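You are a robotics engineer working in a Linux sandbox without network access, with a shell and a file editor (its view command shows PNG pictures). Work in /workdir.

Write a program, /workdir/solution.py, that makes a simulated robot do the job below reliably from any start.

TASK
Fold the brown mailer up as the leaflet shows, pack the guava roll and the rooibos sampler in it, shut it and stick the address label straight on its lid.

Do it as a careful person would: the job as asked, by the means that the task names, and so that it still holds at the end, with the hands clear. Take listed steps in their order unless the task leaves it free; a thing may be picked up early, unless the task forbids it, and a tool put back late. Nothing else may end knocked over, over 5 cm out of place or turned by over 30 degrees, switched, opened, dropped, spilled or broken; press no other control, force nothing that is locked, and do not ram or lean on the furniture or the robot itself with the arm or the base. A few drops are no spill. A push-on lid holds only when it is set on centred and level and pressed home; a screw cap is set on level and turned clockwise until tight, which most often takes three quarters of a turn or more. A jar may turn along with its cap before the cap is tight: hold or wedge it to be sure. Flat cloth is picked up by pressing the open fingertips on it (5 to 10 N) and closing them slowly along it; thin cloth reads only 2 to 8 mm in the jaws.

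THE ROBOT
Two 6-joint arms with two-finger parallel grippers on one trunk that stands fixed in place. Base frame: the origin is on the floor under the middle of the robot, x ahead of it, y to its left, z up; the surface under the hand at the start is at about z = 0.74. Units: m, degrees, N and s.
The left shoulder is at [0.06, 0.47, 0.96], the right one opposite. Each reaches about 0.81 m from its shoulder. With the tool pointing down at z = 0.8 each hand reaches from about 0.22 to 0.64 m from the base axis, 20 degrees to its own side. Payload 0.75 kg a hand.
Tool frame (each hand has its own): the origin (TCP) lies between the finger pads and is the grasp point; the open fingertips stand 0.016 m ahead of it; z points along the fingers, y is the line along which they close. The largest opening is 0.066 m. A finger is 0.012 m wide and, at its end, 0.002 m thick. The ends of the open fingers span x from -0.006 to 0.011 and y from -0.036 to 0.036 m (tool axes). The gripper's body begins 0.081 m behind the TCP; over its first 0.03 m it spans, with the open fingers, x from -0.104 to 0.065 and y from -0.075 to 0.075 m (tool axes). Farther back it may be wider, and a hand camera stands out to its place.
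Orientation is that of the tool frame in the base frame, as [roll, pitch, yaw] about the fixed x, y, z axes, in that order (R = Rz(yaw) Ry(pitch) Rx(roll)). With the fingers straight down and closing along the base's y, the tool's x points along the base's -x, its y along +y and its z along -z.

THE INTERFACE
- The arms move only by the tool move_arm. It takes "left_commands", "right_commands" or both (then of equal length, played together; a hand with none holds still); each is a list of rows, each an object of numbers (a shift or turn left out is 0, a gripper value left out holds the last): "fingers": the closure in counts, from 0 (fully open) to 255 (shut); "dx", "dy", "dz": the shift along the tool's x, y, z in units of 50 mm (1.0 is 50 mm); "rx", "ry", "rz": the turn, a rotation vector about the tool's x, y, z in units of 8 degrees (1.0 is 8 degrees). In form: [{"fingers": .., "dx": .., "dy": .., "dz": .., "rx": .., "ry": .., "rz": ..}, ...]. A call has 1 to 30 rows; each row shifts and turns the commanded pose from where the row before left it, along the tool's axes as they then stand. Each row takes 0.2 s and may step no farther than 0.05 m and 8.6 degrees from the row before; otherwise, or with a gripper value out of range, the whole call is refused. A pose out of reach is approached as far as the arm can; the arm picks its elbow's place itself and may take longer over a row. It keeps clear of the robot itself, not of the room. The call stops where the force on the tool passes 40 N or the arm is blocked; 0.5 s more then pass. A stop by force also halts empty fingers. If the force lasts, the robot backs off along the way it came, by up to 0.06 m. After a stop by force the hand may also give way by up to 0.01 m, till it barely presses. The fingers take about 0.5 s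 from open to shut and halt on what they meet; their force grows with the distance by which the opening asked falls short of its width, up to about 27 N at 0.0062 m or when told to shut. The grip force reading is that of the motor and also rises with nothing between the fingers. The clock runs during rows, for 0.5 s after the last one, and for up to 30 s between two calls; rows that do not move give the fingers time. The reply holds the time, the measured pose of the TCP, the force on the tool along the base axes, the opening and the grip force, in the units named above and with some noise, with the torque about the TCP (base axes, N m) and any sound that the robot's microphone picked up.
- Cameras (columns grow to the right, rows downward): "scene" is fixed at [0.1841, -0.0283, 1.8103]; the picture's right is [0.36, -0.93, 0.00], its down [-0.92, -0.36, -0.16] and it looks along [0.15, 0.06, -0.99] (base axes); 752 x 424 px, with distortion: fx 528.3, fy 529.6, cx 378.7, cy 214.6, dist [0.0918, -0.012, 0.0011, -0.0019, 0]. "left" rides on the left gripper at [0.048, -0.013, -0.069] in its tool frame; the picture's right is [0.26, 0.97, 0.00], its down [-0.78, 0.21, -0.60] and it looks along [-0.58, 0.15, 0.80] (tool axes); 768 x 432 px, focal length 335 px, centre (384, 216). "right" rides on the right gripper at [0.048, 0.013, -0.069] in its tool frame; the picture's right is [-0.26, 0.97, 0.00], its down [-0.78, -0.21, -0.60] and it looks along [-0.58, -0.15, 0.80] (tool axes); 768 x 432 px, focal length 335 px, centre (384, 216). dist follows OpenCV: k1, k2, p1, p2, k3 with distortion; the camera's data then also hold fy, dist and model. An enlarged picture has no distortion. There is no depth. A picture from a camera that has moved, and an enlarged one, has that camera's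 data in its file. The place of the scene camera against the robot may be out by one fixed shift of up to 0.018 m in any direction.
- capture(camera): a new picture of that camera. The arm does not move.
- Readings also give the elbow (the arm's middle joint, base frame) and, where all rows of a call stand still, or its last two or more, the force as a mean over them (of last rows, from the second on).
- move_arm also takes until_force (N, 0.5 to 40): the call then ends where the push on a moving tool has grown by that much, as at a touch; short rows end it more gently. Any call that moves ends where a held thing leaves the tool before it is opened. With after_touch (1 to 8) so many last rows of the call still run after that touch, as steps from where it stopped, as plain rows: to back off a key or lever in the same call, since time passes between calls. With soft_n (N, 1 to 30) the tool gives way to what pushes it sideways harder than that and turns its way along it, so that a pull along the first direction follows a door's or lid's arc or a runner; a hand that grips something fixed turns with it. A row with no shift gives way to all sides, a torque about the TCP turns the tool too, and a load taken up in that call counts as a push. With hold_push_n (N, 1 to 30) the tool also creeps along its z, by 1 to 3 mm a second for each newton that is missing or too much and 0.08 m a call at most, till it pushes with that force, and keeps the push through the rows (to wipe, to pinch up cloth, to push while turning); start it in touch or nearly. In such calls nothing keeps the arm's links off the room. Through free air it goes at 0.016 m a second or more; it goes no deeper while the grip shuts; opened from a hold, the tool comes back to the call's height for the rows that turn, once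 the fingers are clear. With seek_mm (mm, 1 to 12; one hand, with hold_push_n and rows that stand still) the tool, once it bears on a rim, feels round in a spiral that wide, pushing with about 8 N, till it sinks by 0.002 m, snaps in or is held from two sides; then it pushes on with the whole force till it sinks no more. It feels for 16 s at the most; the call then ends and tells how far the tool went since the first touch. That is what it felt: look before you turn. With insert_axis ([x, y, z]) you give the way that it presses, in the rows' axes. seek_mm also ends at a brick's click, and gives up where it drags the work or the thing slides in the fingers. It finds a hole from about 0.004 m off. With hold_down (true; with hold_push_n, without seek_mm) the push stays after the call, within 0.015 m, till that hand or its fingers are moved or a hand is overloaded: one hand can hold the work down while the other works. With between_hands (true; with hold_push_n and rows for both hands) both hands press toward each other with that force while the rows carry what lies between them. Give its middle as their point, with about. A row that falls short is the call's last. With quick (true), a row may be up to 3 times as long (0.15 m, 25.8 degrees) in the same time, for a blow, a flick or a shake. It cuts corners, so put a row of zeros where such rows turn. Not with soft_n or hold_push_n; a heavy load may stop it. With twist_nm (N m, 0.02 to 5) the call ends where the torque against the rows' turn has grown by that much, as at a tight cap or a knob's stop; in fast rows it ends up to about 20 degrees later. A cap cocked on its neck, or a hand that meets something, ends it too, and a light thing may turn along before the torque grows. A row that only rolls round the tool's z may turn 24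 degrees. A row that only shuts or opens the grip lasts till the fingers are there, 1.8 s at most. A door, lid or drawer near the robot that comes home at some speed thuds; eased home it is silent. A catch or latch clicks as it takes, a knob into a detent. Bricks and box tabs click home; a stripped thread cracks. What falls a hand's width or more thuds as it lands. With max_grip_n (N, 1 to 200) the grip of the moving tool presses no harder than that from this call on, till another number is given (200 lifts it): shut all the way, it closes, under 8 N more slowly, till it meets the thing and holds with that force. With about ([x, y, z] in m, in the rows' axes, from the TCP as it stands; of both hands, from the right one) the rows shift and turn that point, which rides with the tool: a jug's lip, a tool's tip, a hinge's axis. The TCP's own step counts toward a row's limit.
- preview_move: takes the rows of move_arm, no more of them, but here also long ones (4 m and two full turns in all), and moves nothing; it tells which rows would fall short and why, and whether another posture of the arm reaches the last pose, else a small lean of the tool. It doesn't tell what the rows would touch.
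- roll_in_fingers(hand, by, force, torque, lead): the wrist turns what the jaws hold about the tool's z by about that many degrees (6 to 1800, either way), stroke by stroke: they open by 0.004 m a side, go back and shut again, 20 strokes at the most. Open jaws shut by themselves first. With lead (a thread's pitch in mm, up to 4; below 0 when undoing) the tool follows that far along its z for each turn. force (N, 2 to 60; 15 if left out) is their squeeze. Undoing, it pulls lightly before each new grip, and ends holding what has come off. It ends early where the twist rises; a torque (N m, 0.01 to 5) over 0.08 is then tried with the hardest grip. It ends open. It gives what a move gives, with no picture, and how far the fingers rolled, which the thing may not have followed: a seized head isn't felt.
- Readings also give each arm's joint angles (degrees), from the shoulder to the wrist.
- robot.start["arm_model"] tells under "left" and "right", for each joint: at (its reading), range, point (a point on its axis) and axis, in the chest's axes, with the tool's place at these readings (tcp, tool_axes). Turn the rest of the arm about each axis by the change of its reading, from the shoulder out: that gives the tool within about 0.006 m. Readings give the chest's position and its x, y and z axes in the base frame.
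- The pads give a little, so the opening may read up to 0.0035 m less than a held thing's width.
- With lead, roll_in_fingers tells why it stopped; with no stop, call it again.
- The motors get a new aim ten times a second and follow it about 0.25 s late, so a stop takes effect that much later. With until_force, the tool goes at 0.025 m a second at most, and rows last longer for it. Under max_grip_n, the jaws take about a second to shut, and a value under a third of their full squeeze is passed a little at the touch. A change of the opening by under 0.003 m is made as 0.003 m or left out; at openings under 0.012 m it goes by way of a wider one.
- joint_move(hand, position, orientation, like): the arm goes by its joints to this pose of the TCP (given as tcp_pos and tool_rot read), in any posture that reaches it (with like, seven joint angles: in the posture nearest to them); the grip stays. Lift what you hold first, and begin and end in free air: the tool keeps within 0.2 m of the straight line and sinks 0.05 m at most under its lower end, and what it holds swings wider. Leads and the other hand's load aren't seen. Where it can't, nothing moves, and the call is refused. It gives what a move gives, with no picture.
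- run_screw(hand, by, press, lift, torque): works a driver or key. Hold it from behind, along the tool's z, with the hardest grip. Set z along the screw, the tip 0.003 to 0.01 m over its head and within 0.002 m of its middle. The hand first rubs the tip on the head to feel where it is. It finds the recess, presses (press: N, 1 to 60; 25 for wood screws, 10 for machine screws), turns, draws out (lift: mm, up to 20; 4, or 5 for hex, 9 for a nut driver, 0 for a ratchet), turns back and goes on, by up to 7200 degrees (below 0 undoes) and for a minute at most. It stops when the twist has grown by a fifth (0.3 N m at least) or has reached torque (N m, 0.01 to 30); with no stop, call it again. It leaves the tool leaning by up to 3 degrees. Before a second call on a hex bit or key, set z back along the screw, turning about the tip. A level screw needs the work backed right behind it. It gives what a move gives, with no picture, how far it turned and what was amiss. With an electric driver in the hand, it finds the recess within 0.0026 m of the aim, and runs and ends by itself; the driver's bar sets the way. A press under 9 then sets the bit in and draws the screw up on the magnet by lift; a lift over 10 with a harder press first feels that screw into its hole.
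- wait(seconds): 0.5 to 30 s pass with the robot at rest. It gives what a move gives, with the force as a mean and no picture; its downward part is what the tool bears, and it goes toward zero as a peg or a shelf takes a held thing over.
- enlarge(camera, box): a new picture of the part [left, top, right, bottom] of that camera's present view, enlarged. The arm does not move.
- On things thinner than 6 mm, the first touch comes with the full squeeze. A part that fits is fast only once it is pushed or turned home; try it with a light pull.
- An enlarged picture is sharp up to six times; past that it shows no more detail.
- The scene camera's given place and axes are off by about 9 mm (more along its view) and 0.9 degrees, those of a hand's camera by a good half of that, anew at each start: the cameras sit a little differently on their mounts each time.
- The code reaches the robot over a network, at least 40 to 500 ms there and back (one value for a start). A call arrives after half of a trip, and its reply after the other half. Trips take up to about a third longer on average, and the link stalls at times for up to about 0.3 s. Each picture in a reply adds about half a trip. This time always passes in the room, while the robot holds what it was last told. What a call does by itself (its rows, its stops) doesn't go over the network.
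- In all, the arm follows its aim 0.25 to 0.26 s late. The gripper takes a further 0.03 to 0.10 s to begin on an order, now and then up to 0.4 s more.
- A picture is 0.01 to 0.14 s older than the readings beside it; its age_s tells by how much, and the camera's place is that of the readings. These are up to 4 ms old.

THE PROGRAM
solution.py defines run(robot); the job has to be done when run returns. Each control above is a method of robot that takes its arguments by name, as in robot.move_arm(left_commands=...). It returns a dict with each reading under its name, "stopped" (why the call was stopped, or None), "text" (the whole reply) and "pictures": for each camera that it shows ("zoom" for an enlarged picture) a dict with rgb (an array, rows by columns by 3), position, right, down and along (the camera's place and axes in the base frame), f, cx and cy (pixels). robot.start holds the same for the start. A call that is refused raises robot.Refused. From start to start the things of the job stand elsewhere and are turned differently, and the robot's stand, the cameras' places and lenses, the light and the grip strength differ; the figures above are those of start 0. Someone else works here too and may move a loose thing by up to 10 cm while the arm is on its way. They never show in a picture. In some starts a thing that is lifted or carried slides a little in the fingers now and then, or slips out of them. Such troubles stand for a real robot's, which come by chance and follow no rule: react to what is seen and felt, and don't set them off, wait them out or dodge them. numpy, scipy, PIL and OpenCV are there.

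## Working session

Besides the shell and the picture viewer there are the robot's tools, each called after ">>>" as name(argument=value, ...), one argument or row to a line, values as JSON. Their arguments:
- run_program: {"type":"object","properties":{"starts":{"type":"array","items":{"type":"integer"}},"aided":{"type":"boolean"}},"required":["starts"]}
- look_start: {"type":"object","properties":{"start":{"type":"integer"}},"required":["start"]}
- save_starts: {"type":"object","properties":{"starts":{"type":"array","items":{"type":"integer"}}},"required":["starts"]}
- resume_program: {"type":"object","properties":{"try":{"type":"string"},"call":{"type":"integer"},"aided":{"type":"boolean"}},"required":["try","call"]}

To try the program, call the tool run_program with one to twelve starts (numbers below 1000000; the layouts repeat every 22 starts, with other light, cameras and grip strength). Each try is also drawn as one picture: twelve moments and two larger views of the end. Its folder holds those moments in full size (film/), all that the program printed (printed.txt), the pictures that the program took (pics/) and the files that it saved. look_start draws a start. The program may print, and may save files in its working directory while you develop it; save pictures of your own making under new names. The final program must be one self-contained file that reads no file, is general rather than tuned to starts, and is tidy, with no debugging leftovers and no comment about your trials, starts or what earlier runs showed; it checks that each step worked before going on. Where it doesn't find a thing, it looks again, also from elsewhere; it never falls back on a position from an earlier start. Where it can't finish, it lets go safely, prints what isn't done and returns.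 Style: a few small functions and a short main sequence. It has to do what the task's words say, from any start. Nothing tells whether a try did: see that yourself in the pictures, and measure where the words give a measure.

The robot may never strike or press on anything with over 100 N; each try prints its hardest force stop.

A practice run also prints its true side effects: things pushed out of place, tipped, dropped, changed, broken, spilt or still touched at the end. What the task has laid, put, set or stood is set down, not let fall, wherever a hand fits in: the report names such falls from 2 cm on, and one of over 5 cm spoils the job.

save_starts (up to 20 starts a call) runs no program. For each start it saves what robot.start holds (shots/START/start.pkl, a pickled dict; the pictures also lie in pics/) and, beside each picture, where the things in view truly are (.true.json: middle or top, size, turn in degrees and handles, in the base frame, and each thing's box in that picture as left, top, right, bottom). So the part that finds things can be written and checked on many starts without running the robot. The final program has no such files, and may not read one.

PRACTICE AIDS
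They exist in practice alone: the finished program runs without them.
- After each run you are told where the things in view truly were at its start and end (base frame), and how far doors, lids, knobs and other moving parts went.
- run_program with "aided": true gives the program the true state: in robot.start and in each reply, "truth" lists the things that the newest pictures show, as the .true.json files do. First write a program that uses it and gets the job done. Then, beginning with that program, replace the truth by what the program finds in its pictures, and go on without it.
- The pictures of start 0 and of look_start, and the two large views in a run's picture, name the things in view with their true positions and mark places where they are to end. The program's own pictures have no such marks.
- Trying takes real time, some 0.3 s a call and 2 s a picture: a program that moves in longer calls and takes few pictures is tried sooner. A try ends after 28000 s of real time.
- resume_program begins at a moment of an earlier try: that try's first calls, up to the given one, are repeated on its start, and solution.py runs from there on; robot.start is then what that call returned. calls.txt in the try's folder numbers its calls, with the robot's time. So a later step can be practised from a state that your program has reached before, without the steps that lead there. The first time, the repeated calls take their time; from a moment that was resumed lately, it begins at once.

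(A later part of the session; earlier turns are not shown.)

```bash
cd /workdir; awk '$1<=213' runs/059_start21/trace.txt | cut -c1-260
```

```text
0 ## 0 find the mailer t=0 box (330,0,-90)
1 survey:758 L(-498,-60,267)e(2,0,-3)F(-1,10,4)g65.9 R(500,-60,266)e(-0,0,-4)F(0,8,3)g65.9 B(13,-5,1,-1) 
3 survey:763 L(-169,53,192)e(-3,-0,2)F(-9,-10,-1)g65.9 B(-8,13,1,1) 
5 survey:763 L(-43,-22,118)e(-0,1,-2)F(2,3,5)g65.9 B(-8,13,1,1) 
8 survey:763 L(-46,79,111)e(-0,2,1)F(-5,-8,3)g65.9 B(-8,13,1,1) 
10 survey:763 L(-125,94,172)e(1,-1,-3)F(5,11,-6)g65.9 B(-8,13,1,1) 
13 survey:763 L(-185,4,99)e(-1,2,-1)F(9,10,-4)g65.9 B(-8,13,1,1) 
15 survey:765 L(-517,-58,270)e(1,-0,-0)F(-1,9,3)g65.9 B(-8,13,1,1) 
16 survey:763 R(133,63,194)e(-1,-0,4)F(9,-7,-2)g65.9 B(-8,13,1,1) 
18 survey:763 R(17,-19,122)e(0,2,2)F(-1,1,4)g65.9 B(-8,13,1,1) 
21 survey:763 R(12,80,115)e(-1,1,5)F(6,-5,2)g65.9 B(-8,13,1,1) 
23 survey:763 R(94,100,175)e(0,-1,0)F(-5,10,-6)g65.9 B(-8,13,1,1) 
25 survey:763 R(155,14,101)e(-1,1,1)F(-7,8,-3)g65.9 B(-8,13,1,1) 
27 survey:765 R(481,-28,267)e(0,-2,-3)F(0,8,2)g65.9 B(-8,13,1,1) 
28 CAL -2.6 -0.4 -0.0 [ 1.2  0.1  0.4 -3.4 -0.7 -1.3] [ 0.6  0.2  0.1 -1.  -0.6 -3. ] [1.1 0.7 1.  0.5 1.  0.9 1.  0.7 0.3 1. ]
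28 ## 1 find the other things and make room t=70 box (325,-10,-91)
29 find:823 R(391,-79,270)e(0,-2,0)F(-3,8,4)g65.9 B(3,0,1,0) 
31 find:824 SPOT addre True (285,-317,-119) true (282,-319,75,-119,0)
32 find:823 L(-408,-94,268)e(1,-1,-2)F(3,10,4)g65.9 B(3,0,1,0) 
34 find:824 SPOT guava True (374,289,-3) true (374,287,8,177,0)
35 find:823 L(-407,-94,268)e(1,-1,-2)F(2,10,4)g65.9 B(3,0,1,0) 
37 find:824 SPOT rooib True (405,421,-70) true (407,420,9,110,0)
37 ## 2 lay the mailer square t=87 box (325,-10,-91)
39 square_up:873 L(-119,84,110)e(-3,0,-0)F(-9,-10,1)g0.0 R(115,87,109)e(-1,3,-1)F(8,-8,2)g0.0 B(3,0,1,0) 
40 square_up:874 L(-117,84,12)e(-1,0,0)F(2,2,5)g0.0 R(116,85,14)e(0,1,2)F(-2,3,4)g0.0 B(3,0,1,0) 
41 square_up:875 L(-117,85,5)e(-1,1,1)F(1,1,6)g0.0 R(116,85,5)e(-0,1,1)F(0,1,4)g0.0 B(3,0,2,0) 
42 square_up:876 L(-116,85,5)e(-0,1,2)F(-3,-3,11)g0.0 R(116,85,4)e(-0,1,1)F(8,-8,10)g0.0 B(3,0,2,0) 
43 square_up:878 L(-127,79,5)e(6,3,2)F(12,11,9)g0.0 R(104,85,5)e(5,4,2)F(12,-8,11)g0.0 B(-5,-2,2,1) 
44 square_up:880 L(-132,76,5)e(7,2,2)F(12,12,10)g0.0 R(99,83,4)e(6,6,1)F(14,-6,13)g0.0 B(-10,-4,2,1) 
45 square_up:881 L(-131,75,90)e(1,-1,-5)F(0,-2,-7)g0.0 R(101,85,99)e(2,2,5)F(1,-1,-7)g0.0 B(-11,-5,2,2) 
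46 stand_by:720 L(-253,-18,159)e(2,2,-1)F(8,8,-2)g65.9 R(253,-19,161)e(-2,1,1)F(-7,7,-3)g65.9 B(4,0,2,1) 
47 ## 3 measure the mailer t=103 box (320,3,-89)
48 survey:758 L(-496,-44,269)e(1,-1,-1)F(0,1,-6)g65.9 R(503,-55,268)e(0,0,-2)F(-0,1,-7)g65.9 B(2,0,2,0) 
50 survey:763 L(-171,132,111)e(-5,-1,1)F(-7,-13,1)g65.9 B(2,0,2,0) 
52 survey:763 L(-86,140,128)e(1,-1,-2)F(-17,-17,-3)g65.9 B(2,0,2,0) 
54 survey:763 L(-106,130,166)e(1,-2,-4)F(5,12,-7)g65.9 B(2,0,2,0) 
57 survey:763 L(-49,20,138)e(-1,-0,-2)F(13,7,-4)g65.9 B(2,0,2,0) 
59 survey:763 L(-58,42,89)e(-1,1,-1)F(-11,-9,0)g65.9 B(2,0,2,0) 
61 survey:763 L(-198,52,69)e(-1,-1,-1)F(6,11,-6)g65.9 B(2,0,2,0) 
63 survey:765 L(-497,-44,269)e(0,-0,-1)F(-0,10,3)g65.9 B(2,0,2,0) 
64 survey:763 R(175,130,113)e(2,1,3)F(6,-11,1)g65.9 B(2,0,2,0) 
66 survey:763 R(93,140,132)e(-1,1,2)F(14,-16,-2)g65.9 B(2,0,2,0) 
68 survey:763 R(114,128,171)e(0,-1,1)F(-4,11,-6)g65.9 B(2,0,2,0) 
71 survey:763 R(52,21,142)e(-0,1,2)F(-10,6,-4)g65.9 B(2,0,2,0) 
73 survey:763 R(62,42,93)e(-1,2,3)F(9,-10,0)g65.9 B(2,0,2,0) 
75 survey:763 R(203,48,71)e(-0,0,1)F(-5,9,-5)g65.9 B(2,0,2,0) 
77 survey:765 R(503,-59,265)e(1,-3,-5)F(1,8,2)g65.9 B(2,0,2,0) 
78 CAL -2.2 0.7 0.0 [ 1.  -0.2  0.3 -3.7 -0.4 -1.3] [ 0.5  0.1  0.1 -1.1 -0.7 -3. ] [2.4 2.8 1.3 1.2 1.8 1.4 1.2 0.9 0.3 1.1 3.2 1.6 0.9 1.6 3.7 1.8 2.2 2.1 0.5 1.1 2.3 1.5]
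78 ## 4 raise the back wall t=172 box (321,3,-89)
81 raise_bac:941 LOOK [-2.1  0.8 -0.3] 0.98 wallb=-0 |
82 pinch_fla:902 R(33,188,112)e(-2,3,2)F(8,-8,4)g0.0 B(2,-1,2,0) 
83 press:708 R(32,187,16)e(-3,2,4)F(7,-9,5)g0.0 B(2,-1,2,0) 
84 press:709 R(31,188,11)e(-4,3,6)F(4,-5,5)g0.0 B(2,-1,2,0) 
85 press:710 R(32,187,6)e(-3,2,2)F(-6,7,10)g0.0 B(2,-1,2,0) 
88 pinch_fla:905 LOOK [-2.   0.7  0.1] 0.86 wallb=-0 lid=0 |
89 pinch_fla:906 L(-114,184,102)e(-1,-1,1)F(-9,-15,1)g65.9 B(2,-1,2,0) 
90 pinch_fla:907 L(-113,183,25)e(-0,-2,1)F(2,4,5)g65.9 B(2,-1,2,0) 
91 pinch_fla:909 L(-113,182,11)e(-0,-3,2)F(-12,-18,12)g65.9 B(2,-1,2,0) 
92 pinch_fla:910 L(-99,191,11)e(-12,6,1)F(-23,-23,12)g65.9 B(2,0,2,-1) 
93 pinch_fla:911 L(-106,186,49)e(0,1,-2)F(12,19,-4)g65.9 B(2,0,2,-1) LG=7 
94 pinch_fla:912 L(-107,188,108)e(0,3,-3)F(-1,-2,-6)g65.9 B(2,0,2,-1) 
96 pinch_fla:913 L(-128,188,111)e(0,0,-5)F(6,14,-6)g65.9 B(2,0,2,-1) 
97 pinch_fla:914 L(-122,188,29)e(2,1,-3)F(-6,-11,6)g65.9 B(2,0,2,-1) 
98 pinch_fla:915 L(-89,189,38)e(-7,2,-6)F(-9,-12,5)g65.9 B(2,0,2,-1) LG=28 
99 pinch_fla:916 L(-101,188,21)e(-1,3,1)F(-8,-11,10)g1.9 B(2,0,2,-1) LG=42 
100 pinch_fla:918 R(34,186,56)e(-0,1,2)F(-8,11,-8)g0.0 B(1,0,2,-1) 
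101 crease_fr:926 R(-12,-69,55)e(-2,3,5)F(-2,1,-6)g0.0 B(1,0,2,-1) 
102 press:708 R(-11,-70,13)e(-1,2,2)F(-1,1,4)g0.0 B(1,0,2,-1) 
103 press:709 R(-9,-70,4)e(1,2,0)F(7,-2,4)g0.0 B(1,0,2,-1) 
104 press:710 R(-9,-70,3)e(1,2,0)F(-2,2,19)g0.0 B(1,0,2,-1) 
105 crease_fr:928 L(-110,105,182)e(-3,6,-5)F(1,14,-8)g1.9 B(1,-18,42,-1)t45 LG=2 LoW=4 RoW=4 bW=6 fW=45 
106 crease_fr:930 B(1,-18,42,-1)t46 
107 crease_fr:931 L(-107,165,103)e(-1,1,3)F(-3,-6,-3)g1.9 B(1,-4,22,-1)t22 LG=20 bW=2 fW=22 
108 crease_fr:932 R(-11,-70,58)e(-1,2,5)F(1,1,-6)g0.0 B(3,-5,23,-1)t22 LoW=1 RoW=1 
109 crease_fr:933 L(-103,178,41)e(-1,-2,-2)F(-7,-11,6)g1.9 B(18,7,2,4) LG=37 Lid=9 bW=5 
110 stand_by:720 R(255,-24,161)e(0,-1,1)F(-7,8,-0)g65.6 B(18,7,2,4) 
113 crease_fr:936 LOOK [-2.4  0.8 -0.1] 0.83 wallb=6 lid=8 wallf=21 wingL=34 | LG=37 Lid=9 bW=5
114 raise_bac:944 R(198,1,102)e(-2,1,2)F(5,-8,1)g65.6 B(2,-1,2,0) 
115 press:708 R(198,-2,13)e(-2,-2,2)F(-0,3,4)g65.6 B(2,-1,2,0) 
116 press:709 R(199,-3,4)e(-1,-3,0)F(2,-3,4)g65.6 B(2,-1,2,0) 
117 press:710 R(199,-2,3)e(-1,-2,-0)F(5,-9,20)g65.1 B(2,-1,2,0) 
118 raise_bac:947 L(-106,-50,80)e(1,0,7)F(-7,-2,16)g2.2 B(7,-4,2,1) LG=-7 
119 raise_bac:948 B(6,-3,2,1) LbE=-5 RbE=-5 
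120 raise_bac:951 L(-107,66,130)e(0,3,-1)F(-6,-7,6)g1.9 B(7,-3,3,1)t1 LG=5 LbE=-1 RbE=-1 
121 raise_bac:952 R(199,3,112)e(-1,3,-1)F(-1,-1,-8)g65.6 B(7,-3,3,1)t1 
122 stand_by:720 R(253,-40,162)e(1,1,2)F(-5,10,-0)g65.6 B(7,-3,3,1)t1 bW=78 
123 raise_bac:954 L(-107,65,141)e(0,2,-5)F(5,7,-9)g1.9 B(6,-4,8,1)t5 bW=73 
124 raise_bac:956 L(-107,63,143)e(-0,-0,-3)F(-3,-11,4)g1.9 B(4,-10,9,0)t6 
125 raise_bac:957 L(-108,64,129)e(-1,1,-1)F(-4,-11,6)g1.9 B(4,-9,2,0) bW=77 
126 let_go:725 L(-108,64,129)e(-1,1,-1)F(-3,-12,5)g1.9 B(4,-9,2,0) 
127 let_go:727 L(-108,65,130)e(-1,2,-0)F(-4,-12,5)g26.7 B(4,-9,1,0) 
128 let_go:729 L(-180,57,146)e(-0,1,-3)F(4,12,-9)g26.7 B(4,-9,1,0) 
129 stand_by:720 L(-254,-19,160)e(1,1,-0)F(2,4,-4)g65.9 B(4,-9,1,0) 
132 raise_bac:960 LOOK [-2.5  0.3 -0.1] 0.95 wallb=77 lid=8 wallf=21 wingL=7 | LG=6
132 ## 5 raise the front wall t=314 box (413,-7,-90)
133 raise_fro:970 L(-160,13,68)e(-0,3,-2)F(2,4,4)g0.0 B(2,-0,1,0) 
134 press:708 L(-105,17,11)e(-1,-1,-0)F(-6,-9,5)g0.0 B(2,-0,1,0) 
135 press:709 L(-103,19,7)e(1,1,3)F(-7,-11,9)g0.0 B(3,1,1,-1) 
136 press:710 L(-102,20,6)e(2,2,3)F(-1,-1,30)g0.0 B(3,1,2,-1) 
139 raise_fro:972 LOOK [-2.4  0.8  0.1] 0.81 wallb=77 lid=8 wallf=21 wingL=6 | LG=6 Lid=8 bW=77 fW=22
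140 raise_fro:973 R(-60,-97,105)e(2,-1,5)F(12,-3,2)g65.6 B(2,-1,2,-1) 
141 raise_fro:974 R(-61,-96,29)e(1,0,2)F(2,-1,4)g65.6 B(2,-1,2,-1) 
142 raise_fro:975 R(-63,-79,27)e(-1,1,3)F(13,-5,5)g65.9 B(2,-1,2,-1) 
143 raise_fro:976 R(-74,3,52)e(-12,-9,14)F(12,-13,9)g65.9 B(2,-1,1,-1) LfE=-4 RfE=-3 fW=139 
144 raise_fro:977 B(2,0,1,0) LfE=-13 RfE=-13 fW=142 
145 raise_fro:978 R(-59,-62,107)e(3,1,4)F(-14,6,-5)g65.6 B(2,0,2,0) LfE=-1 RfE=-1 fW=85 
146 stand_by:720 R(257,-17,165)e(2,1,5)F(-5,10,-2)g65.6 B(2,0,2,0) 
147 let_go:725 L(-104,18,7)e(1,2,4)F(-3,-8,9)g0.0 B(2,0,1,0) 
148 let_go:729 L(-161,17,53)e(-2,2,-3)F(5,11,-8)g0.0 B(-2,0,2,0) 
149 stand_by:720 L(-256,-23,156)e(-1,-1,-4)F(-0,1,-7)g65.9 B(-2,0,2,0) 
152 raise_fro:982 LOOK [-2.8  0.1 -0. ] 0.98 wallb=77 lid=8 wallf=84 wingL=8 | LG=6
152 ## 6 fold the left side t=375 box (415,-3,-90)
153 steady:1020 R(85,-10,91)e(0,2,1)F(8,-8,2)g0.0 B(3,-0,2,0) 
154 press:708 R(60,-9,15)e(0,3,4)F(9,-6,4)g0.0 B(3,-0,2,0) 
155 press:709 R(59,-8,8)e(-1,4,4)F(5,-5,4)g0.0 B(3,-0,2,0) 
156 press:710 R(60,-10,3)e(0,2,0)F(-5,4,15)g0.0 B(3,-1,1,0) 
159 steady:1022 LOOK [-2.6  0.8 -0. ] 0.77 wallb=77 lid=8 wallf=84 wingL=8 | Lid=8 bW=77 fW=85
160 fold_ears:1038 L(-167,1,80)e(-2,1,-0)F(1,3,4)g0.0 B(3,-1,1,0) 
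161 fold_ears:1041 L(-130,77,9)e(-1,-0,-3)F(-5,-13,6)g0.0 B(3,-1,1,0) 
162 fold_ears:1043 L(-53,36,12)e(-0,2,-0)F(-7,-9,7)g0.0 B(3,-1,1,0) LbE=155 
163 fold_ears:1044 B(3,-1,1,0) 
164 fold_ears:1045 L(-166,3,81)e(-1,3,1)F(4,11,-7)g0.0 B(3,-1,1,0) 
165 fold_ears:1041 L(-130,-73,12)e(-0,4,1)F(-5,-6,7)g0.0 B(3,-1,1,0) LbE=92 
166 fold_ears:1043 L(-53,-35,12)e(-0,-0,0)F(-8,-9,6)g0.0 B(3,-1,1,0) LfE=155 fW=80 
167 fold_ears:1044 B(3,-1,1,0) 
168 fold_ears:1045 L(-164,-1,80)e(1,-1,0)F(4,9,-7)g0.0 B(3,-1,1,0) LfE=92 
169 straighte:1053 L(-110,104,124)e(2,-1,-0)F(-7,-18,2)g0.0 B(3,-1,1,0) 
170 straighte:1054 L(-110,47,124)e(2,-1,-0)F(5,16,-5)g0.0 B(3,-1,1,0) LG=8 bW=90 
171 straighte:1055 L(-164,104,125)e(1,-1,1)F(6,18,-5)g0.0 B(3,-1,1,0) bW=82 
172 straighte:1058 L(-83,-82,46)e(-5,-2,-2)F(-8,-8,3)g0.0 B(3,-1,1,0) 
173 straighte:1059 L(-79,-60,47)e(-1,-5,-1)F(-13,-15,7)g0.0 B(4,0,1,-1) fW=92 
174 straighte:1060 L(-137,-85,79)e(3,-0,-1)F(9,9,-6)g0.0 B(4,0,1,-1) fW=85 
175 raise_sid:1075 L(-189,-7,95)e(-0,-1,1)F(-7,-12,0)g65.6 B(4,0,1,-1) 
176 raise_sid:1077 L(-195,-8,26)e(2,-3,-0)F(1,3,5)g65.6 B(4,0,1,-1) 
177 raise_sid:1077 L(-198,-8,14)e(-0,-3,-0)F(2,1,5)g65.6 B(4,0,1,-1) 
178 raise_sid:1079 L(-199,-7,5)e(-2,-2,2)F(-8,-11,12)g65.9 B(4,0,1,-1) 
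179 raise_sid:1080 L(-183,-2,5)e(-9,3,1)F(-17,-14,9)g65.9 B(4,0,1,-1) 
180 raise_sid:1082 L(-56,-3,117)e(-0,-0,-2)F(-13,-12,-0)g65.6 B(4,0,1,-1) 
181 raise_sid:1083 B(4,0,1,-1) 
182 raise_sid:1084 L(-187,-2,111)e(-2,2,-1)F(8,12,-3)g65.6 B(4,0,1,-1) 
185 raise_sid:1085 LOOK [-2.3  1.   0.1] 0.68 wallb=81 lid=9 wallf=86 wingL=9 outerL=-0 | LG=8 bW=81 fW=85
186 raise_sid:1075 L(-189,-4,97)e(-0,1,2)F(-7,-11,0)g65.6 B(2,-1,1,-0) 
187 raise_sid:1077 L(-197,-5,26)e(-1,1,0)F(3,3,4)g65.6 B(2,-1,1,-0) 
188 raise_sid:1077 L(-197,-6,13)e(-0,-0,-1)F(3,3,4)g65.6 B(2,-1,1,-0) 
189 raise_sid:1079 L(-198,-7,5)e(-2,-2,2)F(-10,-16,12)g65.9 B(2,-1,1,-0) 
190 raise_sid:1080 L(-183,-2,5)e(-10,3,1)F(-19,-16,11)g65.9 B(2,-1,1,-0) 
191 raise_sid:1082 L(-57,-1,119)e(-2,2,-0)F(-13,-12,-1)g65.9 B(2,-1,1,-0) LWT=16 LiW=7 LoW=83 
192 raise_sid:1083 B(2,-1,1,-0) 
193 raise_sid:1084 L(-186,-1,112)e(-0,2,1)F(9,11,-4)g65.6 B(2,-1,1,-0) LWT=8 LiW=1 LoW=43 
196 raise_sid:1085 LOOK [-2.1  0.7  0.2] 0.73 wallb=81 lid=9 wallf=86 wingL=8 outerL=48 | LG=8 LWT=8 LoW=43 bW=81 fW=85
197 roll_side:1093 L(-247,-14,71)e(-1,-2,3)F(2,2,5)g65.6 B(2,-1,1,-0) 
198 roll_side:1094 L(-125,-14,95)e(-2,2,-1)F(-8,-10,3)g65.6 B(2,-1,1,-0) LWT=12 LiW=4 LoW=84 
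199 roll_side:1096 L(-82,-6,11)e(2,2,2)F(-13,-11,3)g25.9 B(4,0,1,-0) LWT=77 LbE=89 LfE=89 LiW=87 LoW=89 
200 roll_side:1097 L(-88,-4,10)e(1,4,4)F(15,12,-3)g8.1 B(5,0,1,-0) LWT=69 LiW=111 
201 roll_side:1098 L(-88,-4,9)e(0,0,5)F(-5,-6,29)g8.1 B(5,0,1,-0) 
202 roll_side:1099 L(-88,-4,9)e(-0,-0,-0)F(-11,-12,6)g8.1 B(5,0,1,-0) 
203 roll_side:1100 L(-87,-4,10)e(1,1,1)F(-11,-13,2)g30.5 B(5,0,1,-0) LWT=66 LiW=102 
204 let_go:725 L(-87,-4,10)e(1,1,1)F(-12,-12,3)g30.5 B(5,0,1,-0) 
205 let_go:729 L(-87,-6,83)e(0,-1,-2)F(-1,-1,-7)g30.5 B(5,0,1,-0) LWT=40 LiW=62 LoW=51 
206 stand_by:720 L(-252,-23,161)e(2,0,1)F(7,13,-1)g65.9 B(5,0,1,-0) 
207 let_go:725 R(61,-9,4)e(2,3,1)F(3,-0,2)g0.0 B(4,1,1,-0) 
208 let_go:729 R(77,-14,77)e(1,2,1)F(-10,9,-5)g0.0 B(5,0,1,-0) 
209 stand_by:720 R(257,-16,161)e(1,1,1)F(-5,10,-2)g65.9 B(5,0,1,-0) 
212 fold_side:1116 LOOK [-3.3  0.9  0.3] 0.89 wallb=82 lid=8 wallf=84 wingL=10 outerL=50 innerL=96 | LG=8 LWT=40 LfE=89 LiW=62 LoW=51
212 !! Trying to fold the left side: the side wall has not locked
213 let_go:725 L(-254,-26,162)e(2,1,2)F(6,13,-0)g65.9 B(3,-1,1,0) 
```

```bash
cd /workdir && grep -n "def home" -A22 ops.py; grep -n "def side_pose\|def roll" -A20 ops.py | head -80; cat v/s_side.py | head -60; ls runs | grep -E "^04[5-8]"
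```

```text
61:def home(b,s,gap=8,f=26):
62-    b.go({s:side_pose(s,90,180,42,0,gap,1,-13)},stride=3,rest=1,tag='shut'); print(b.read(s,'gripper_force'),(inverse(b.box)@b.where(s))[2,3]-15.5)
63-    b.move({s:[pose(-Z*5)@b.where(s)]},push=-Z*f,rest=2); b.say('down',s); print((inverse(b.box)@b.where(s))[2,3]-15.5)
64-    b.move({s:[b.where(s)]},push=-Z*4); b.say('eased',s)
65-    b.move({s:[(b.where(s),g) for g in(12,16,30)]}); b.say('open',s); lift_off(b,s,60); b.say('up'); b.expect(**{k+LR(s):90 for k in('outer','top','inner')})
66-    b.locate(); b.go({s:(wall_pose(s,85),0)}); press(b,s,(s*88.5,0),stacked_jaws(0,0,Y),0,62,22); b.say('pressed',s); lift_off(b,s,40); b.say('off')
67-def wall_pose(s,z=28,v=-18): return tip_at((s*90,v,z),stacked_jaws(0,0,Y))
68-def shift(b,s,to):
69-    b.fly({s:(wall_pose(s,90),40)}); b.go({s:wall_pose(s)}); b.jaws(s,0); print(b.read(s,'gripper_force')); b.go({s:wall_pose(s,36)})
70-    b.box=to; b.go({s:wall_pose(s,36)},stride=20,swing=4); b.go({s:wall_pose(s,28)},stride=4); b.go({s:wall_pose(s,27)},push=-Z*8,rest=2); b.say('shifted',s); b.locate()
71-def pack(b,name,w,vc,z0,tilt):
72-    t=b.robot.truth[name]; c=np.array(t['centre'])*1000-TABLE; d=heading(t['yaw']); s=-1
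73-    d=d*np.sign(d@(b.arms[s].shoulder-c)); R=tool_axes(-Z,d); G=tip_at((*c[:2],6),R)
74-    b.swing({s:(pose(Z*110)@G,OPEN)}); b.move({s:[pose(Z*25)@G]},rest=1); b.settle(s); b.move({s:[G]},stride=6)
75-    b.jaws(s,0,max_grip_n=6); print('grip',b.opening(s),b.read(s,'gripper_force')); lift_off(b,s,110)
76-    R=spin(X*tilt)@tool_axes(-Z,-X); P=tip_at(vec(0,vc-w/2,z0)+spin(X*tilt)@vec(0,w/2,6),R)
77-    b.fly({s:pose((-120,-45,100-z0))@P}); b.go({s:pose((0,-25,100-z0))@P}); b.go({s:[pose((0,-14,45))@P,pose((0,-3,12))@P]},stride=15,rest=1); b.settle(s); b.go({s:P},stride=4,tag='down')
78-    b.jaws(s,w+9,max_grip_n=200); b.go({s:[pose((0,-8,25))@P,pose((0,-35,110-z0))@P,pose((-120,-50,110-z0))@P]},stride=15,tag='out'); b.locate()
79-    t=b.robot.truth[name]; print(carry(inverse(b.box),np.array(t['centre'])*1000-TABLE),t['yaw'],t['tilt'])
80-def lid_frame(lam): return pose((0,56.6,60.5),spin(X*lam))
81-def on_lid(s,u,front,gap,lam=0,up=68,yaw=0,dl=10,finger=-Y):
82-    R=spin(Z*s*yaw)@tool_axes(-s*X*cos(dl)-Z*sin(dl),Z)
83-    return lid_frame(lam)@tip_at((s*u,-front,up),R,gap,finger),gap
48:def side_pose(s,a,be,r,tilt,gap,lead=False,dz=0,v=-8):
49-    out=X*s; p=arc(arc(arc(vec(s*93.3,v,1.5+dz),out,a,59.1),out,a+min(90,be*.7),6.8),out,a+be,r,1.5)
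50-    gap=min(gap,(96-s*p[0])/cos(tilt)) if be>60 else gap
51-    return tip_at(p,stacked_jaws(90+s*(90-.6*tilt),tilt,Y),gap,-out if lead else out),gap
52:def roll(b,s):
53-    P=lambda *a:side_pose(s,*a)
54-    b.fly({s:P(20,0,76,8,66)}); b.locate()
55-    b.go({s:P(9,0,71,8,66)},rest=1); b.settle(s); b.go({s:P(4,0,71,8,66)},rest=1,tag='hover'); b.settle(s); b.go({s:P(-.6,0,70,8,66)},stride=4,tag='land'); b.go({s:P(-.6,0,47,8,66)},stride=6)
56-    b.go({s:[P(*a) for a in((10,0,49,8,66),(25,0,51,10,66),(45,0,50,12,66),(70,0,47,14,66),(94,0,44,14,66))]},stride=10,tag='up'); b.wait(2)
57-    b.go({s:[P(60,0,50,14,66),P(36,0,64,14,66)]},tag='off',stride=15,rest=2)
58-    b.go({s:[pose((s*20,0,25))@P(36,0,64,14,66)[0],pose((s*15,0,45))@P(36,0,64,14,66,1)[0],pose((s*15,0,0))@P(36,0,64,14,66,1)[0]]})
59-    b.go({s:[P(*a) for a in((50,0,50,15,66,1),(70,0,46,20,66,1),(90,0,42,25,66,1))]},stride=10,tag='up')
60-    b.go({s:[P(*a) for a in((91,30,42,25,66,1),(91,60,42,25,66,1,-2),(90,90,42,20,66,1,-4),(90,115,42,12,66,1,-8),(90,140,42,5,66,1,-11),(90,160,42,0,66,1,-13))]},stride=8,tag='160')
61-def home(b,s,gap=8,f=26):
62-    b.go({s:side_pose(s,90,180,42,0,gap,1,-13)},stride=3,rest=1,tag='shut'); print(b.read(s,'gripper_force'),(inverse(b.box)@b.where(s))[2,3]-15.5)
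63-    b.move({s:[pose(-Z*5)@b.where(s)]},push=-Z*f,rest=2); b.say('down',s); print((inverse(b.box)@b.where(s))[2,3]-15.5)
64-    b.move({s:[b.where(s)]},push=-Z*4); b.say('eased',s)
65-    b.move({s:[(b.where(s),g) for g in(12,16,30)]}); b.say('open',s); lift_off(b,s,60); b.say('up'); b.expect(**{k+LR(s):90 for k in('outer','top','inner')})
66-    b.locate(); b.go({s:(wall_pose(s,85),0)}); press(b,s,(s*88.5,0),stacked_jaws(0,0,Y),0,62,22); b.say('pressed',s); lift_off(b,s,40); b.say('off')
67-def wall_pose(s,z=28,v=-18): return tip_at((s*90,v,z),stacked_jaws(0,0,Y))
68-def shift(b,s,to):
69-    b.fly({s:(wall_pose(s,90),40)}); b.go({s:wall_pose(s)}); b.jaws(s,0); print(b.read(s,'gripper_force')); b.go({s:wall_pose(s,36)})
70-    b.box=to; b.go({s:wall_pose(s,36)},stride=20,swing=4); b.go({s:wall_pose(s,28)},stride=4); b.go({s:wall_pose(s,27)},push=-Z*8,rest=2); b.say('shifted',s); b.locate()
71-def pack(b,name,w,vc,z0,tilt):
72-    t=b.robot.truth[name]; c=np.array(t['centre'])*1000-TABLE; d=heading(t['yaw']); s=-1
import sys; sys.path.insert(0,'/workdir')
from ops import *
CK='earsL'
def side_pose(s,a,be,r,tilt,gap,lead=False,dz=0,v=-8):
    out=X*s; p=arc(arc(arc(vec(s*93.3,v,1.5+dz),out,a,59.1),out,a+min(90,be*.7),6.8),out,a+be,r,1.5)
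    gap=min(gap,(96-s*p[0])/cos(tilt)) if be>60 else gap
    return tip_at(p,stacked_jaws(90+s*(90-.6*tilt),tilt,Y),gap,-out if lead else out),gap
def main(b):
    b.locate(); b.expect(wallb=78,wallf=82,wingL=8,earLf=93,earLb=93); RH=stacked_jaws(180,20,Y); s=-1
    lift_off(b,1,15); press(b,1,(62,-12),RH,0,3,16)
    R=level_jaws(-15,52); b.go({s:[tip_at((-165,105,125),R),tip_at((-112,105,122),R)]}); b.go({s:tip_at((-112,48,125),R)},stride=10,tag='lid')
    b.go({s:[tip_at((-112,80,125),R),tip_at((-160,80,125),R)]},tag='off')
    R=level_jaws(25,44); b.go({s:[tip_at((-140,-85,80),R),tip_at((-78,-80,48),R)]}); b.go({s:tip_at((-78,-55,48),R)},stride=6,tag='front')
    b.go({s:[tip_at((-78,-80,48),R),tip_at((-140,-85,80),R)]},tag='off'); b.expect(wallb=85,wallf=85)
    P=lambda *a:side_pose(s,*a)
    def go(*a,**k): b.expect(outerL=min(a[0],90),topL=a[1]/2,innerL=a[1]/2); b.go({s:P(*a)},tag=f'{a[:2]}',**k); print(*[l for l in b.reply['text'].split('\n') if 'sound' in l],end='')
    b.fly({s:P(20,0,76,8,66)}); b.locate()
    b.go({s:P(5,0,71,8,66)}); b.go({s:P(-.3,0,70,8,66)},stride=4); b.go({s:P(-.3,0,47,8,66)},stride=6)
    b.go({s:[P(*a) for a in((10,0,49,8,66),(25,0,51,10,66),(45,0,50,12,66),(70,0,47,14,66),(94,0,44,14,66))]},stride=10,tag='up'); b.wait(2)
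    b.go({s:[P(60,0,50,14,66),P(36,0,64,14,66)]},tag='off',stride=15,rest=2); b.expect(outerL=43)
    b.go({s:[pose((-20,0,25))@P(36,0,64,14,66)[0],pose((-15,0,45))@P(36,0,64,14,66,1)[0],pose((-15,0,0))@P(36,0,64,14,66,1)[0]]}); b.mark('prefold')
    b.go({s:[P(*a) for a in((50,0,50,15,66,1),(70,0,46,20,66,1),(90,0,42,25,66,1))]},stride=10,tag='up')
    for a in((91,30,42,25,66,1),(91,60,42,25,66,1,-2),(90,90,42,20,66,1,-4),(90,115,42,12,66,1,-8),(90,140,42,5,66,1,-11),(90,160,42,0,66,1,-13)): go(*a,stride=8)
    b.snap(s)
    go(90,180,42,0,8,1,-13,stride=4); b.jaws(s,0); b.say('shut',s); print(b.reply['text'])
    b.jaws(s,40); b.say('open'); lift_off(b,s,80); b.say('up'); b.snap(s); b.mark('sideL')
run=runner(main,CK)
045_start21
046_start21
047_start21
048_start21
```

```bash
cd /workdir && for r in 046 047 048; do echo == $r; tail -n 45 runs/${r}_start21/printed.txt | cut -c1-200; done
```

```text
== 046
32.9
[302] shifted L e[-3  1  0] F[ -8 -10  11] g8 [-3 -2  1] y-90 LLidG=12 LWT=75 LbE=90 LfE=90 LiW=106 LoW=90 bW=83 fW=84 lid@=83
[313] ear R e[0 5 4] F[11 -8  6] g0 [-1  1  2] y-89 LLidG=12 LWT=75 LbE=90 LfE=90 LiW=106 LoW=90 bW=83 fW=84 lid@=83
[325] off R e[0 1 2] F[-7  9 -8] g0 [-1  2  1] y-89 LWT=75 LbE=90 LfE=90 LiW=106 LoW=90 bW=83 fW=84 lid@=83
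[330] ear R e[-1  2  4] F[ 9 -9  5] g0 [-1  2  1] y-89 LLidG=12 LWT=75 LbE=90 LfE=90 LiW=106 LoW=90 RfE=157 bW=83 fW=84 lid@=83
[342] off R e[-1  1  2] F[-7  9 -7] g0 [-1  2  1] y-89 LWT=75 LbE=90 LfE=90 LiW=105 LoW=90 RfE=93 bW=83 fW=84 lid@=83
[346] lid R e[3 4 1] F[-8 18 -4] g0 [ 0 -1  2] y-90 LWT=75 LbE=90 LfE=90 LiW=105 Lid=5 LoW=90 RLidG=12 bW=88 fW=84 lid@=93
[351] front R e[-3 -1  3] F[ 7 -8  6] g0 [0 2 1] y-89 LLidG=4 LWT=76 LbE=90 LfE=90 LiW=105 LoW=90 RfE=93 bW=88 fW=91 lid@=89
[353] off R e[0 3 3] F[-8  6 -6] g0 [0 2 1] y-88 LLidG=4 LWT=76 LbE=90 LfE=90 LiW=105 LoW=90 RfE=93 bW=88 fW=91 lid@=89
CKPT earsR 046_start21 call 151
[366] up R e[1 0 4] F[ 16 -13  -2] g66 [-1  1  1] y-88 LLidG=4 LWT=76 LbE=90 LfE=90 LiW=105 LoW=90 bW=88 fW=91 lid@=89
[372] off R e[-1  1  2] F[-11  11  -3] g66 [-1  1  1] y-88 LLidG=4 LWT=76 LbE=90 LfE=90 LiW=105 LoW=90 bW=88 fW=91 lid@=89
[377] up R e[-1  0  4] F[ 9 -7  2] g66 [-1  1  1] y-88 LLidG=4 LWT=76 LbE=90 LfE=90 LiW=105 LoW=90 RfE=93 bW=88 fW=91 lid@=89
[381] 160 R e[-2  2  4] F[ 17 -14   3] g26 [-1  1  1] y-88 LLidG=4 LWT=76 LbE=90 LfE=90 LiW=105 LoW=90 RfE=93 bW=88 fW=91 lid@=89
[382] shut R e[0 3 5] F[-11  10   7] g2 [-1  1  1] y-88 LLidG=4 LWT=76 LbE=90 LfE=90 LiW=104 LoW=90 RfE=95 bW=88 fW=91 lid@=89
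32.7
[385] up [-1  1  1] y-88 LLidG=4 LWT=76 LbE=90 LfE=90 LiW=104 LoW=90 RfE=93 bW=88 fW=91 lid@=89
CKPT tray 046_start21 call 167
== 047
[359] hover R e[0 0 0] F[-1  1  4] g66 [0 0 1] y-88 LLidG=4 LWT=76 LfE=90 LiW=105 LoW=90 RfE=93 bW=88 fW=91 lid@=89
[361] land R e[-1  1  1] F[ 1 -3  7] g66 [0 0 1] y-88 
[367] up R e[ 3  1 -1] F[ 17 -13  -2] g66 [-1  1  2] y-88 RWT=7 RiW=6 RoW=87
[372] off R e[ 3 -1  0] F[-9 11 -3] g66 [-1  1  1] y-88 RoW=45
[378] up R e[ 3 -1  0] F[ 7 -6  3] g66 [-2  1  2] y-88 RWT=5 RiW=4 RoW=86
[382] 160 R e[-3  0  7] F[ 13 -11   5] g26 [-3  2  1] y-88 RWT=98 RbE=92 RiW=61 RoW=90
[384] shut R e[2 2 9] F[-3  4 14] g8 [-4  3  1] y-88 RWT=70 RbE=90 RfE=90 RiW=110
22.3
[386] up [-4  3  1] y-88 RWT=53 RiW=56 RoW=51
  >> heard: click, click
[394] pressed L e[-2  0  1] F[-2 -3 23] g0 [0 0 1] y-87 LWT=80 LiW=99 bW=83 fW=85 lid@=84
[395] off [-2 -1  1] y-87 bW=87 fW=88 lid@=88
[400] pressed R e[ 4  1 -2] F[12 -9 20] g0 [-2 -1  1] y-87 RWT=59 RiW=62 RoW=48
[401] off [-2 -1  1] y-87 RWT=53 RiW=56
[406] end [-2 -1  1] y-87 LLidG=5 LWT=80 LbE=90 LfE=90 LiW=99 LoW=90 RWT=53 RfE=89 RiW=56 RoW=48 bW=88 fW=88 lid@=89
CKPT tray 047_start21 call 180
== 048
[359] hover R e[0 1 0] F[-1  2  5] g66 [0 0 1] y-88 LLidG=4 LWT=76 LiW=105 LoW=90 RbE=93 RfE=93 bW=88 fW=91 lid@=89
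[361] land R e[1 1 1] F[ 2 -3  7] g66 [0 0 1] y-88 
[367] up R e[ 3  2 -1] F[ 18 -13  -2] g66 [-1  1  2] y-88 RWT=7 RiW=6 RoW=87
[372] off R e[ 3 -1  0] F[-10  11  -4] g66 [-1  1  1] y-88 RoW=45
[378] up R e[3 0 1] F[ 9 -8  2] g66 [-2  1  1] y-88 RWT=5 RiW=4 RoW=86
[382] 160 R e[-3  1  9] F[ 14 -11   6] g26 [-3  2  1] y-88 RWT=98 RiW=60 RoW=90
CKPT r160 048_start21 call 162
[384] shut R e[-1  3 13] F[-5  2  0] g9 [-3  3  2] y-88 RWT=72 RbE=90 RfE=90 RiW=108
26.6 18.47878893706283
  >> heard: click, click
[386] down R e[0 0 4] F[  9 -10  27] g8 [-3  3  1] y-88 RWT=80 RiW=100
17.389098475198494
[386] eased R e[0 0 0] F[-16  12   8] g8 [-3  3  1] y-88 
[388] open R e[ 4 -2 -3] F[-6  3 -3] g30 [-3  3  1] y-88 
[389] up [-3  3  1] y-88 
[394] pressed R e[3 0 0] F[ 16 -13  23] g0 [0 0 1] y-88 
[395] off [0 0 1] y-88 
  >> heard: click, click
[408] pressed L e[-1  3  1] F[-5 -3 24] g0 [0 0 2] y-87 LWT=82 LiW=97
[409] off [-3 -3  1] y-87 
[414] end [-3 -3  1] y-87 LLidG=5 LWT=82 LfE=90 LiW=97 LoW=90 RWT=81 RbE=90 RfE=90 RiW=99 RoW=90 bW=89 fW=91 lid@=89
CKPT tray 048_start21 call 183
```

```bash
cd /workdir && ls -la --time-style=full-iso runs/059_start21/{ck0.pkl,ck4.pkl,ck5.pkl,ck6.pkl,trace.txt,film.png} runs/059_start21/looks/0212.pkl | awk '{print $7,$9}'; cat check.py | head -60
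```

```text
22:31:14.898063990 runs/059_start21/ck0.pkl
22:34:18.755639775 runs/059_start21/ck4.pkl
22:37:57.519479867 runs/059_start21/ck5.pkl
22:39:25.696972056 runs/059_start21/ck6.pkl
00:00:00.000000000 runs/059_start21/film.png
22:42:52.537954550 runs/059_start21/looks/0212.pkl
22:48:54.204038414 runs/059_start21/trace.txt
"""dev: clearances and sketches"""
from sol import *
np.set_printoptions(suppress=True,linewidth=200,precision=1)
def hexa(a,b,step=5):
    """surface points of a solid between two rectangles (x0,x1,y0,y1,z)"""
    P=[]; n=int(abs(a[4]-b[4])/step)+2
    for k,t in enumerate(np.linspace(0,1,n)):
        x0,x1,y0,y1,z=np.array(a)*(1-t)+np.array(b)*t
        xs=np.linspace(x0,x1,int(abs(x1-x0)/step)+2); ys=np.linspace(y0,y1,int(abs(y1-y0)/step)+2)
        P+=[(x,y,z) for i,x in enumerate(xs) for j,y in enumerate(ys) if k in(0,n-1) or i in(0,len(xs)-1) or j in(0,len(ys)-1)]
    return np.array(P,float)
def bx(x0,x1,y0,y1,z0,z1,step=7): return hexa((x0,x1,y0,y1,z0),(x0,x1,y0,y1,z1),step)
_F=np.vstack([hexa((-1,9,0,2,15.5),(-28,28,0,26,-55),3),hexa((-22,22,0,26,-55),(-22,22,0,26,-72),6)])
_B={s:{'rail':bx(-20,20,-75,75,-72,-100),'cam':bx(22,62,s*13-13,s*13+13,-62,-95),'d405':np.vstack([bx(-110,-60,-21,21,-97,-140),bx(-60,-35,-18,18,-115,-137)]),'body':bx(-37,20,-30,30,-100,-135),'wrist':bx(-28,28,-28,28,-135,-228,10)} for s in(-1,1)}
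def cloud(side,T,gap,arm=None):
    d={'f+':_F+[0,gap/2,0],'f-':(_F+[0,gap/2,0])*[1,-1,1],**_B[side]}
    d={k:carry(T,v) for k,v in d.items()}
    if arm is not None:
        pts=arm.chain(arm.solve(T))[0]; R=tool_axes(pts[4]-pts[2],Z+X*.01); d['fore']=carry(pose(pts[4],R),bx(-30,30,-32,32,20,-300,14))
    return d
def panel_dist(P,name,T):
    Q=carry(inverse(T),P); poly=np.array(PANELS[name][3],float); a=poly; e=np.roll(poly,-1,0)-a
    d=Q[:,None,:2]-a; t=np.clip((d*e).sum(2)/(e*e).sum(1),0,1); d2=np.linalg.norm(d-t[...,None]*e,axis=2).min(1)
    cr=((a[:,1]>Q[:,1:2])!=((a+e)[:,1]>Q[:,1:2]))&(Q[:,:1]<a[:,0]+e[:,0]*(Q[:,1:2]-a[:,1])/(e[:,1]+1e-9)); ins=cr.sum(1)%2==1
    dz=abs(Q[:,2]-1.5)-1.5
    return np.where(ins,np.where(dz<2,-np.minimum(d2,9)*(dz<0)+np.maximum(dz,0),dz),np.hypot(d2,np.maximum(dz,0)))
def nm(k): return k if isinstance(k,str) else k[0]+''.join(('L' if x<0 else 'R') if i==0 and k[0]!='wall' else ('f' if x<0 else 'b') for i,x in enumerate(k[1:]))
ARMS={s:Arm(s) for s in(-1,1)}
OBST={'feeder':(flat_pose(319,-340,-119),(60,59,76)),'label':(flat_pose(282,-319,-119),(30,41,76)),'guava':(flat_pose(374,287,177),(63,20,17)),'rooibos':(flat_pose(407,420,110),(48,23,18))}
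def box_dist(P,T,h):
    Q=carry(inverse(T),P); Q[:,:2]=abs(Q[:,:2]); return np.linalg.norm(np.maximum(Q-h,0),axis=1).min()
def report(tag,B,angles,hands,lim=12):
    """hands: side -> (T in box frame, gap)"""
    from scipy.spatial import cKDTree
    out=[]; C={}
    for s,(T,g) in hands.items():
        n='LR'[s>0]
        try: q=ARMS[s].joints_for(B@T); pts=ARMS[s].chain(q)[0]; out.append(f'{n}: d{np.linalg.norm(pts[4]-pts[0]):.0f} q{np.round(q[3:]).astype(int)}')
        except Trouble as e: out.append(f'{n}: !!{e}'); C[s]=cloud(s,B@T,g); continue
        C[s]=cloud(s,B@T,g,ARMS[s])
    PP=panel_poses(angles)
    for s in C:
        n='LR'[s>0]
        for k,P in C[s].items():
            if k[0]!='f' or k=='fore':
                if P[:,2].min()<lim+3: out.append(f'{n}.{k}/table {P[:,2].min():.0f}')
            d=np.hypot(np.maximum(P[:,0]-190,0),np.maximum(P[:,2]-93,0)).min()
            if d<lim+15: out.append(f'{n}.{k}/plate {d:.0f}')
            for o,(T,h) in OBST.items():
                d=box_dist(P,T,h)
                if d<lim+5: out.append(f'{n}.{k}/{o} {d:.0f}')
            for name in PANELS:
                if np.allclose(PP[name],np.eye(4)): continue
                d=panel_dist(P,name,B@PP[name]).min()
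                if d<lim: out.append(f'{n}.{k}/{nm(name)} {d:.0f}')
    if len(C)==2:
        best=min((cKDTree(P).query(Q)[0].min(),a,b) for a,P in C[-1].items() for b,Q in C[1].items())
        if best[0]<lim+20: out.append(f'L.{best[1]}/R.{best[2]} {best[0]:.0f}')
    print(tag,'|',', '.join(out))
def extent(B,side,T,gap,h):
```

```bash
cd /workdir && ls -la --time-style=full-iso runs/057_*/shots.pkl runs/058_*/ck0.pkl | awk '{print $7,$9}'; tail -1 runs/057_start2/calls.txt; sed -n '28,29p;37,38p;77,82p;117,120p;130,133p' runs/059_start21/calls.txt; ls -la --time-style=full-iso runs/059_start21/looks | awk '{print $7,$9}' | head -20
```

```text
22:06:51.676843722 runs/057_start11/shots.pkl
22:06:38.952843185 runs/057_start17/shots.pkl
22:06:48.416843585 runs/057_start2/shots.pkl
22:06:29.444842784 runs/057_start21/shots.pkl
22:06:57.216843956 runs/057_start44/shots.pkl
22:06:36.004843061 runs/057_start5/shots.pkl
22:06:31.688842879 runs/057_start9/shots.pkl
22:30:15.643474197 runs/058_start12/ck0.pkl
22:30:15.176902919 runs/058_start2/ck0.pkl
22:30:15.360739215 runs/058_start21/ck0.pkl
41 108.0 s move_arm
28 69.8 s enlarge
29 79.8 s move_arm
37 86.9 s capture
38 88.2 s enlarge
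77 171.9 s move_arm
78 172.1 s enlarge
79 181.0 s capture
80 181.2 s capture
81 181.3 s enlarge
82 186.2 s move_arm
117 253.2 s move_arm
118 258.5 s move_arm
119 289.1 s wait
120 291.9 s move_arm
130 314.1 s capture
131 314.3 s capture
132 314.4 s enlarge
133 317.7 s move_arm
 
22:47:13.216945859 .
22:49:21.100951253 ..
22:32:25.622298265 0028.pkl
22:32:36.177476085 0031.pkl
22:32:41.551371349 0034.pkl
22:32:45.596136122 0037.pkl
22:34:18.601378544 0078.pkl
22:34:27.412975397 0081.pkl
22:34:37.395867517 0088.pkl
22:36:02.833839757 0113.pkl
22:37:57.517603505 0132.pkl
22:38:07.411231562 0139.pkl
22:39:25.695271715 0152.pkl
22:39:34.759116868 0159.pkl
22:41:31.885256423 0185.pkl
22:42:03.688280590 0196.pkl
22:42:52.537954550 0212.pkl
22:43:04.306507118 0223.pkl
22:45:21.652941153 0257.pkl
```

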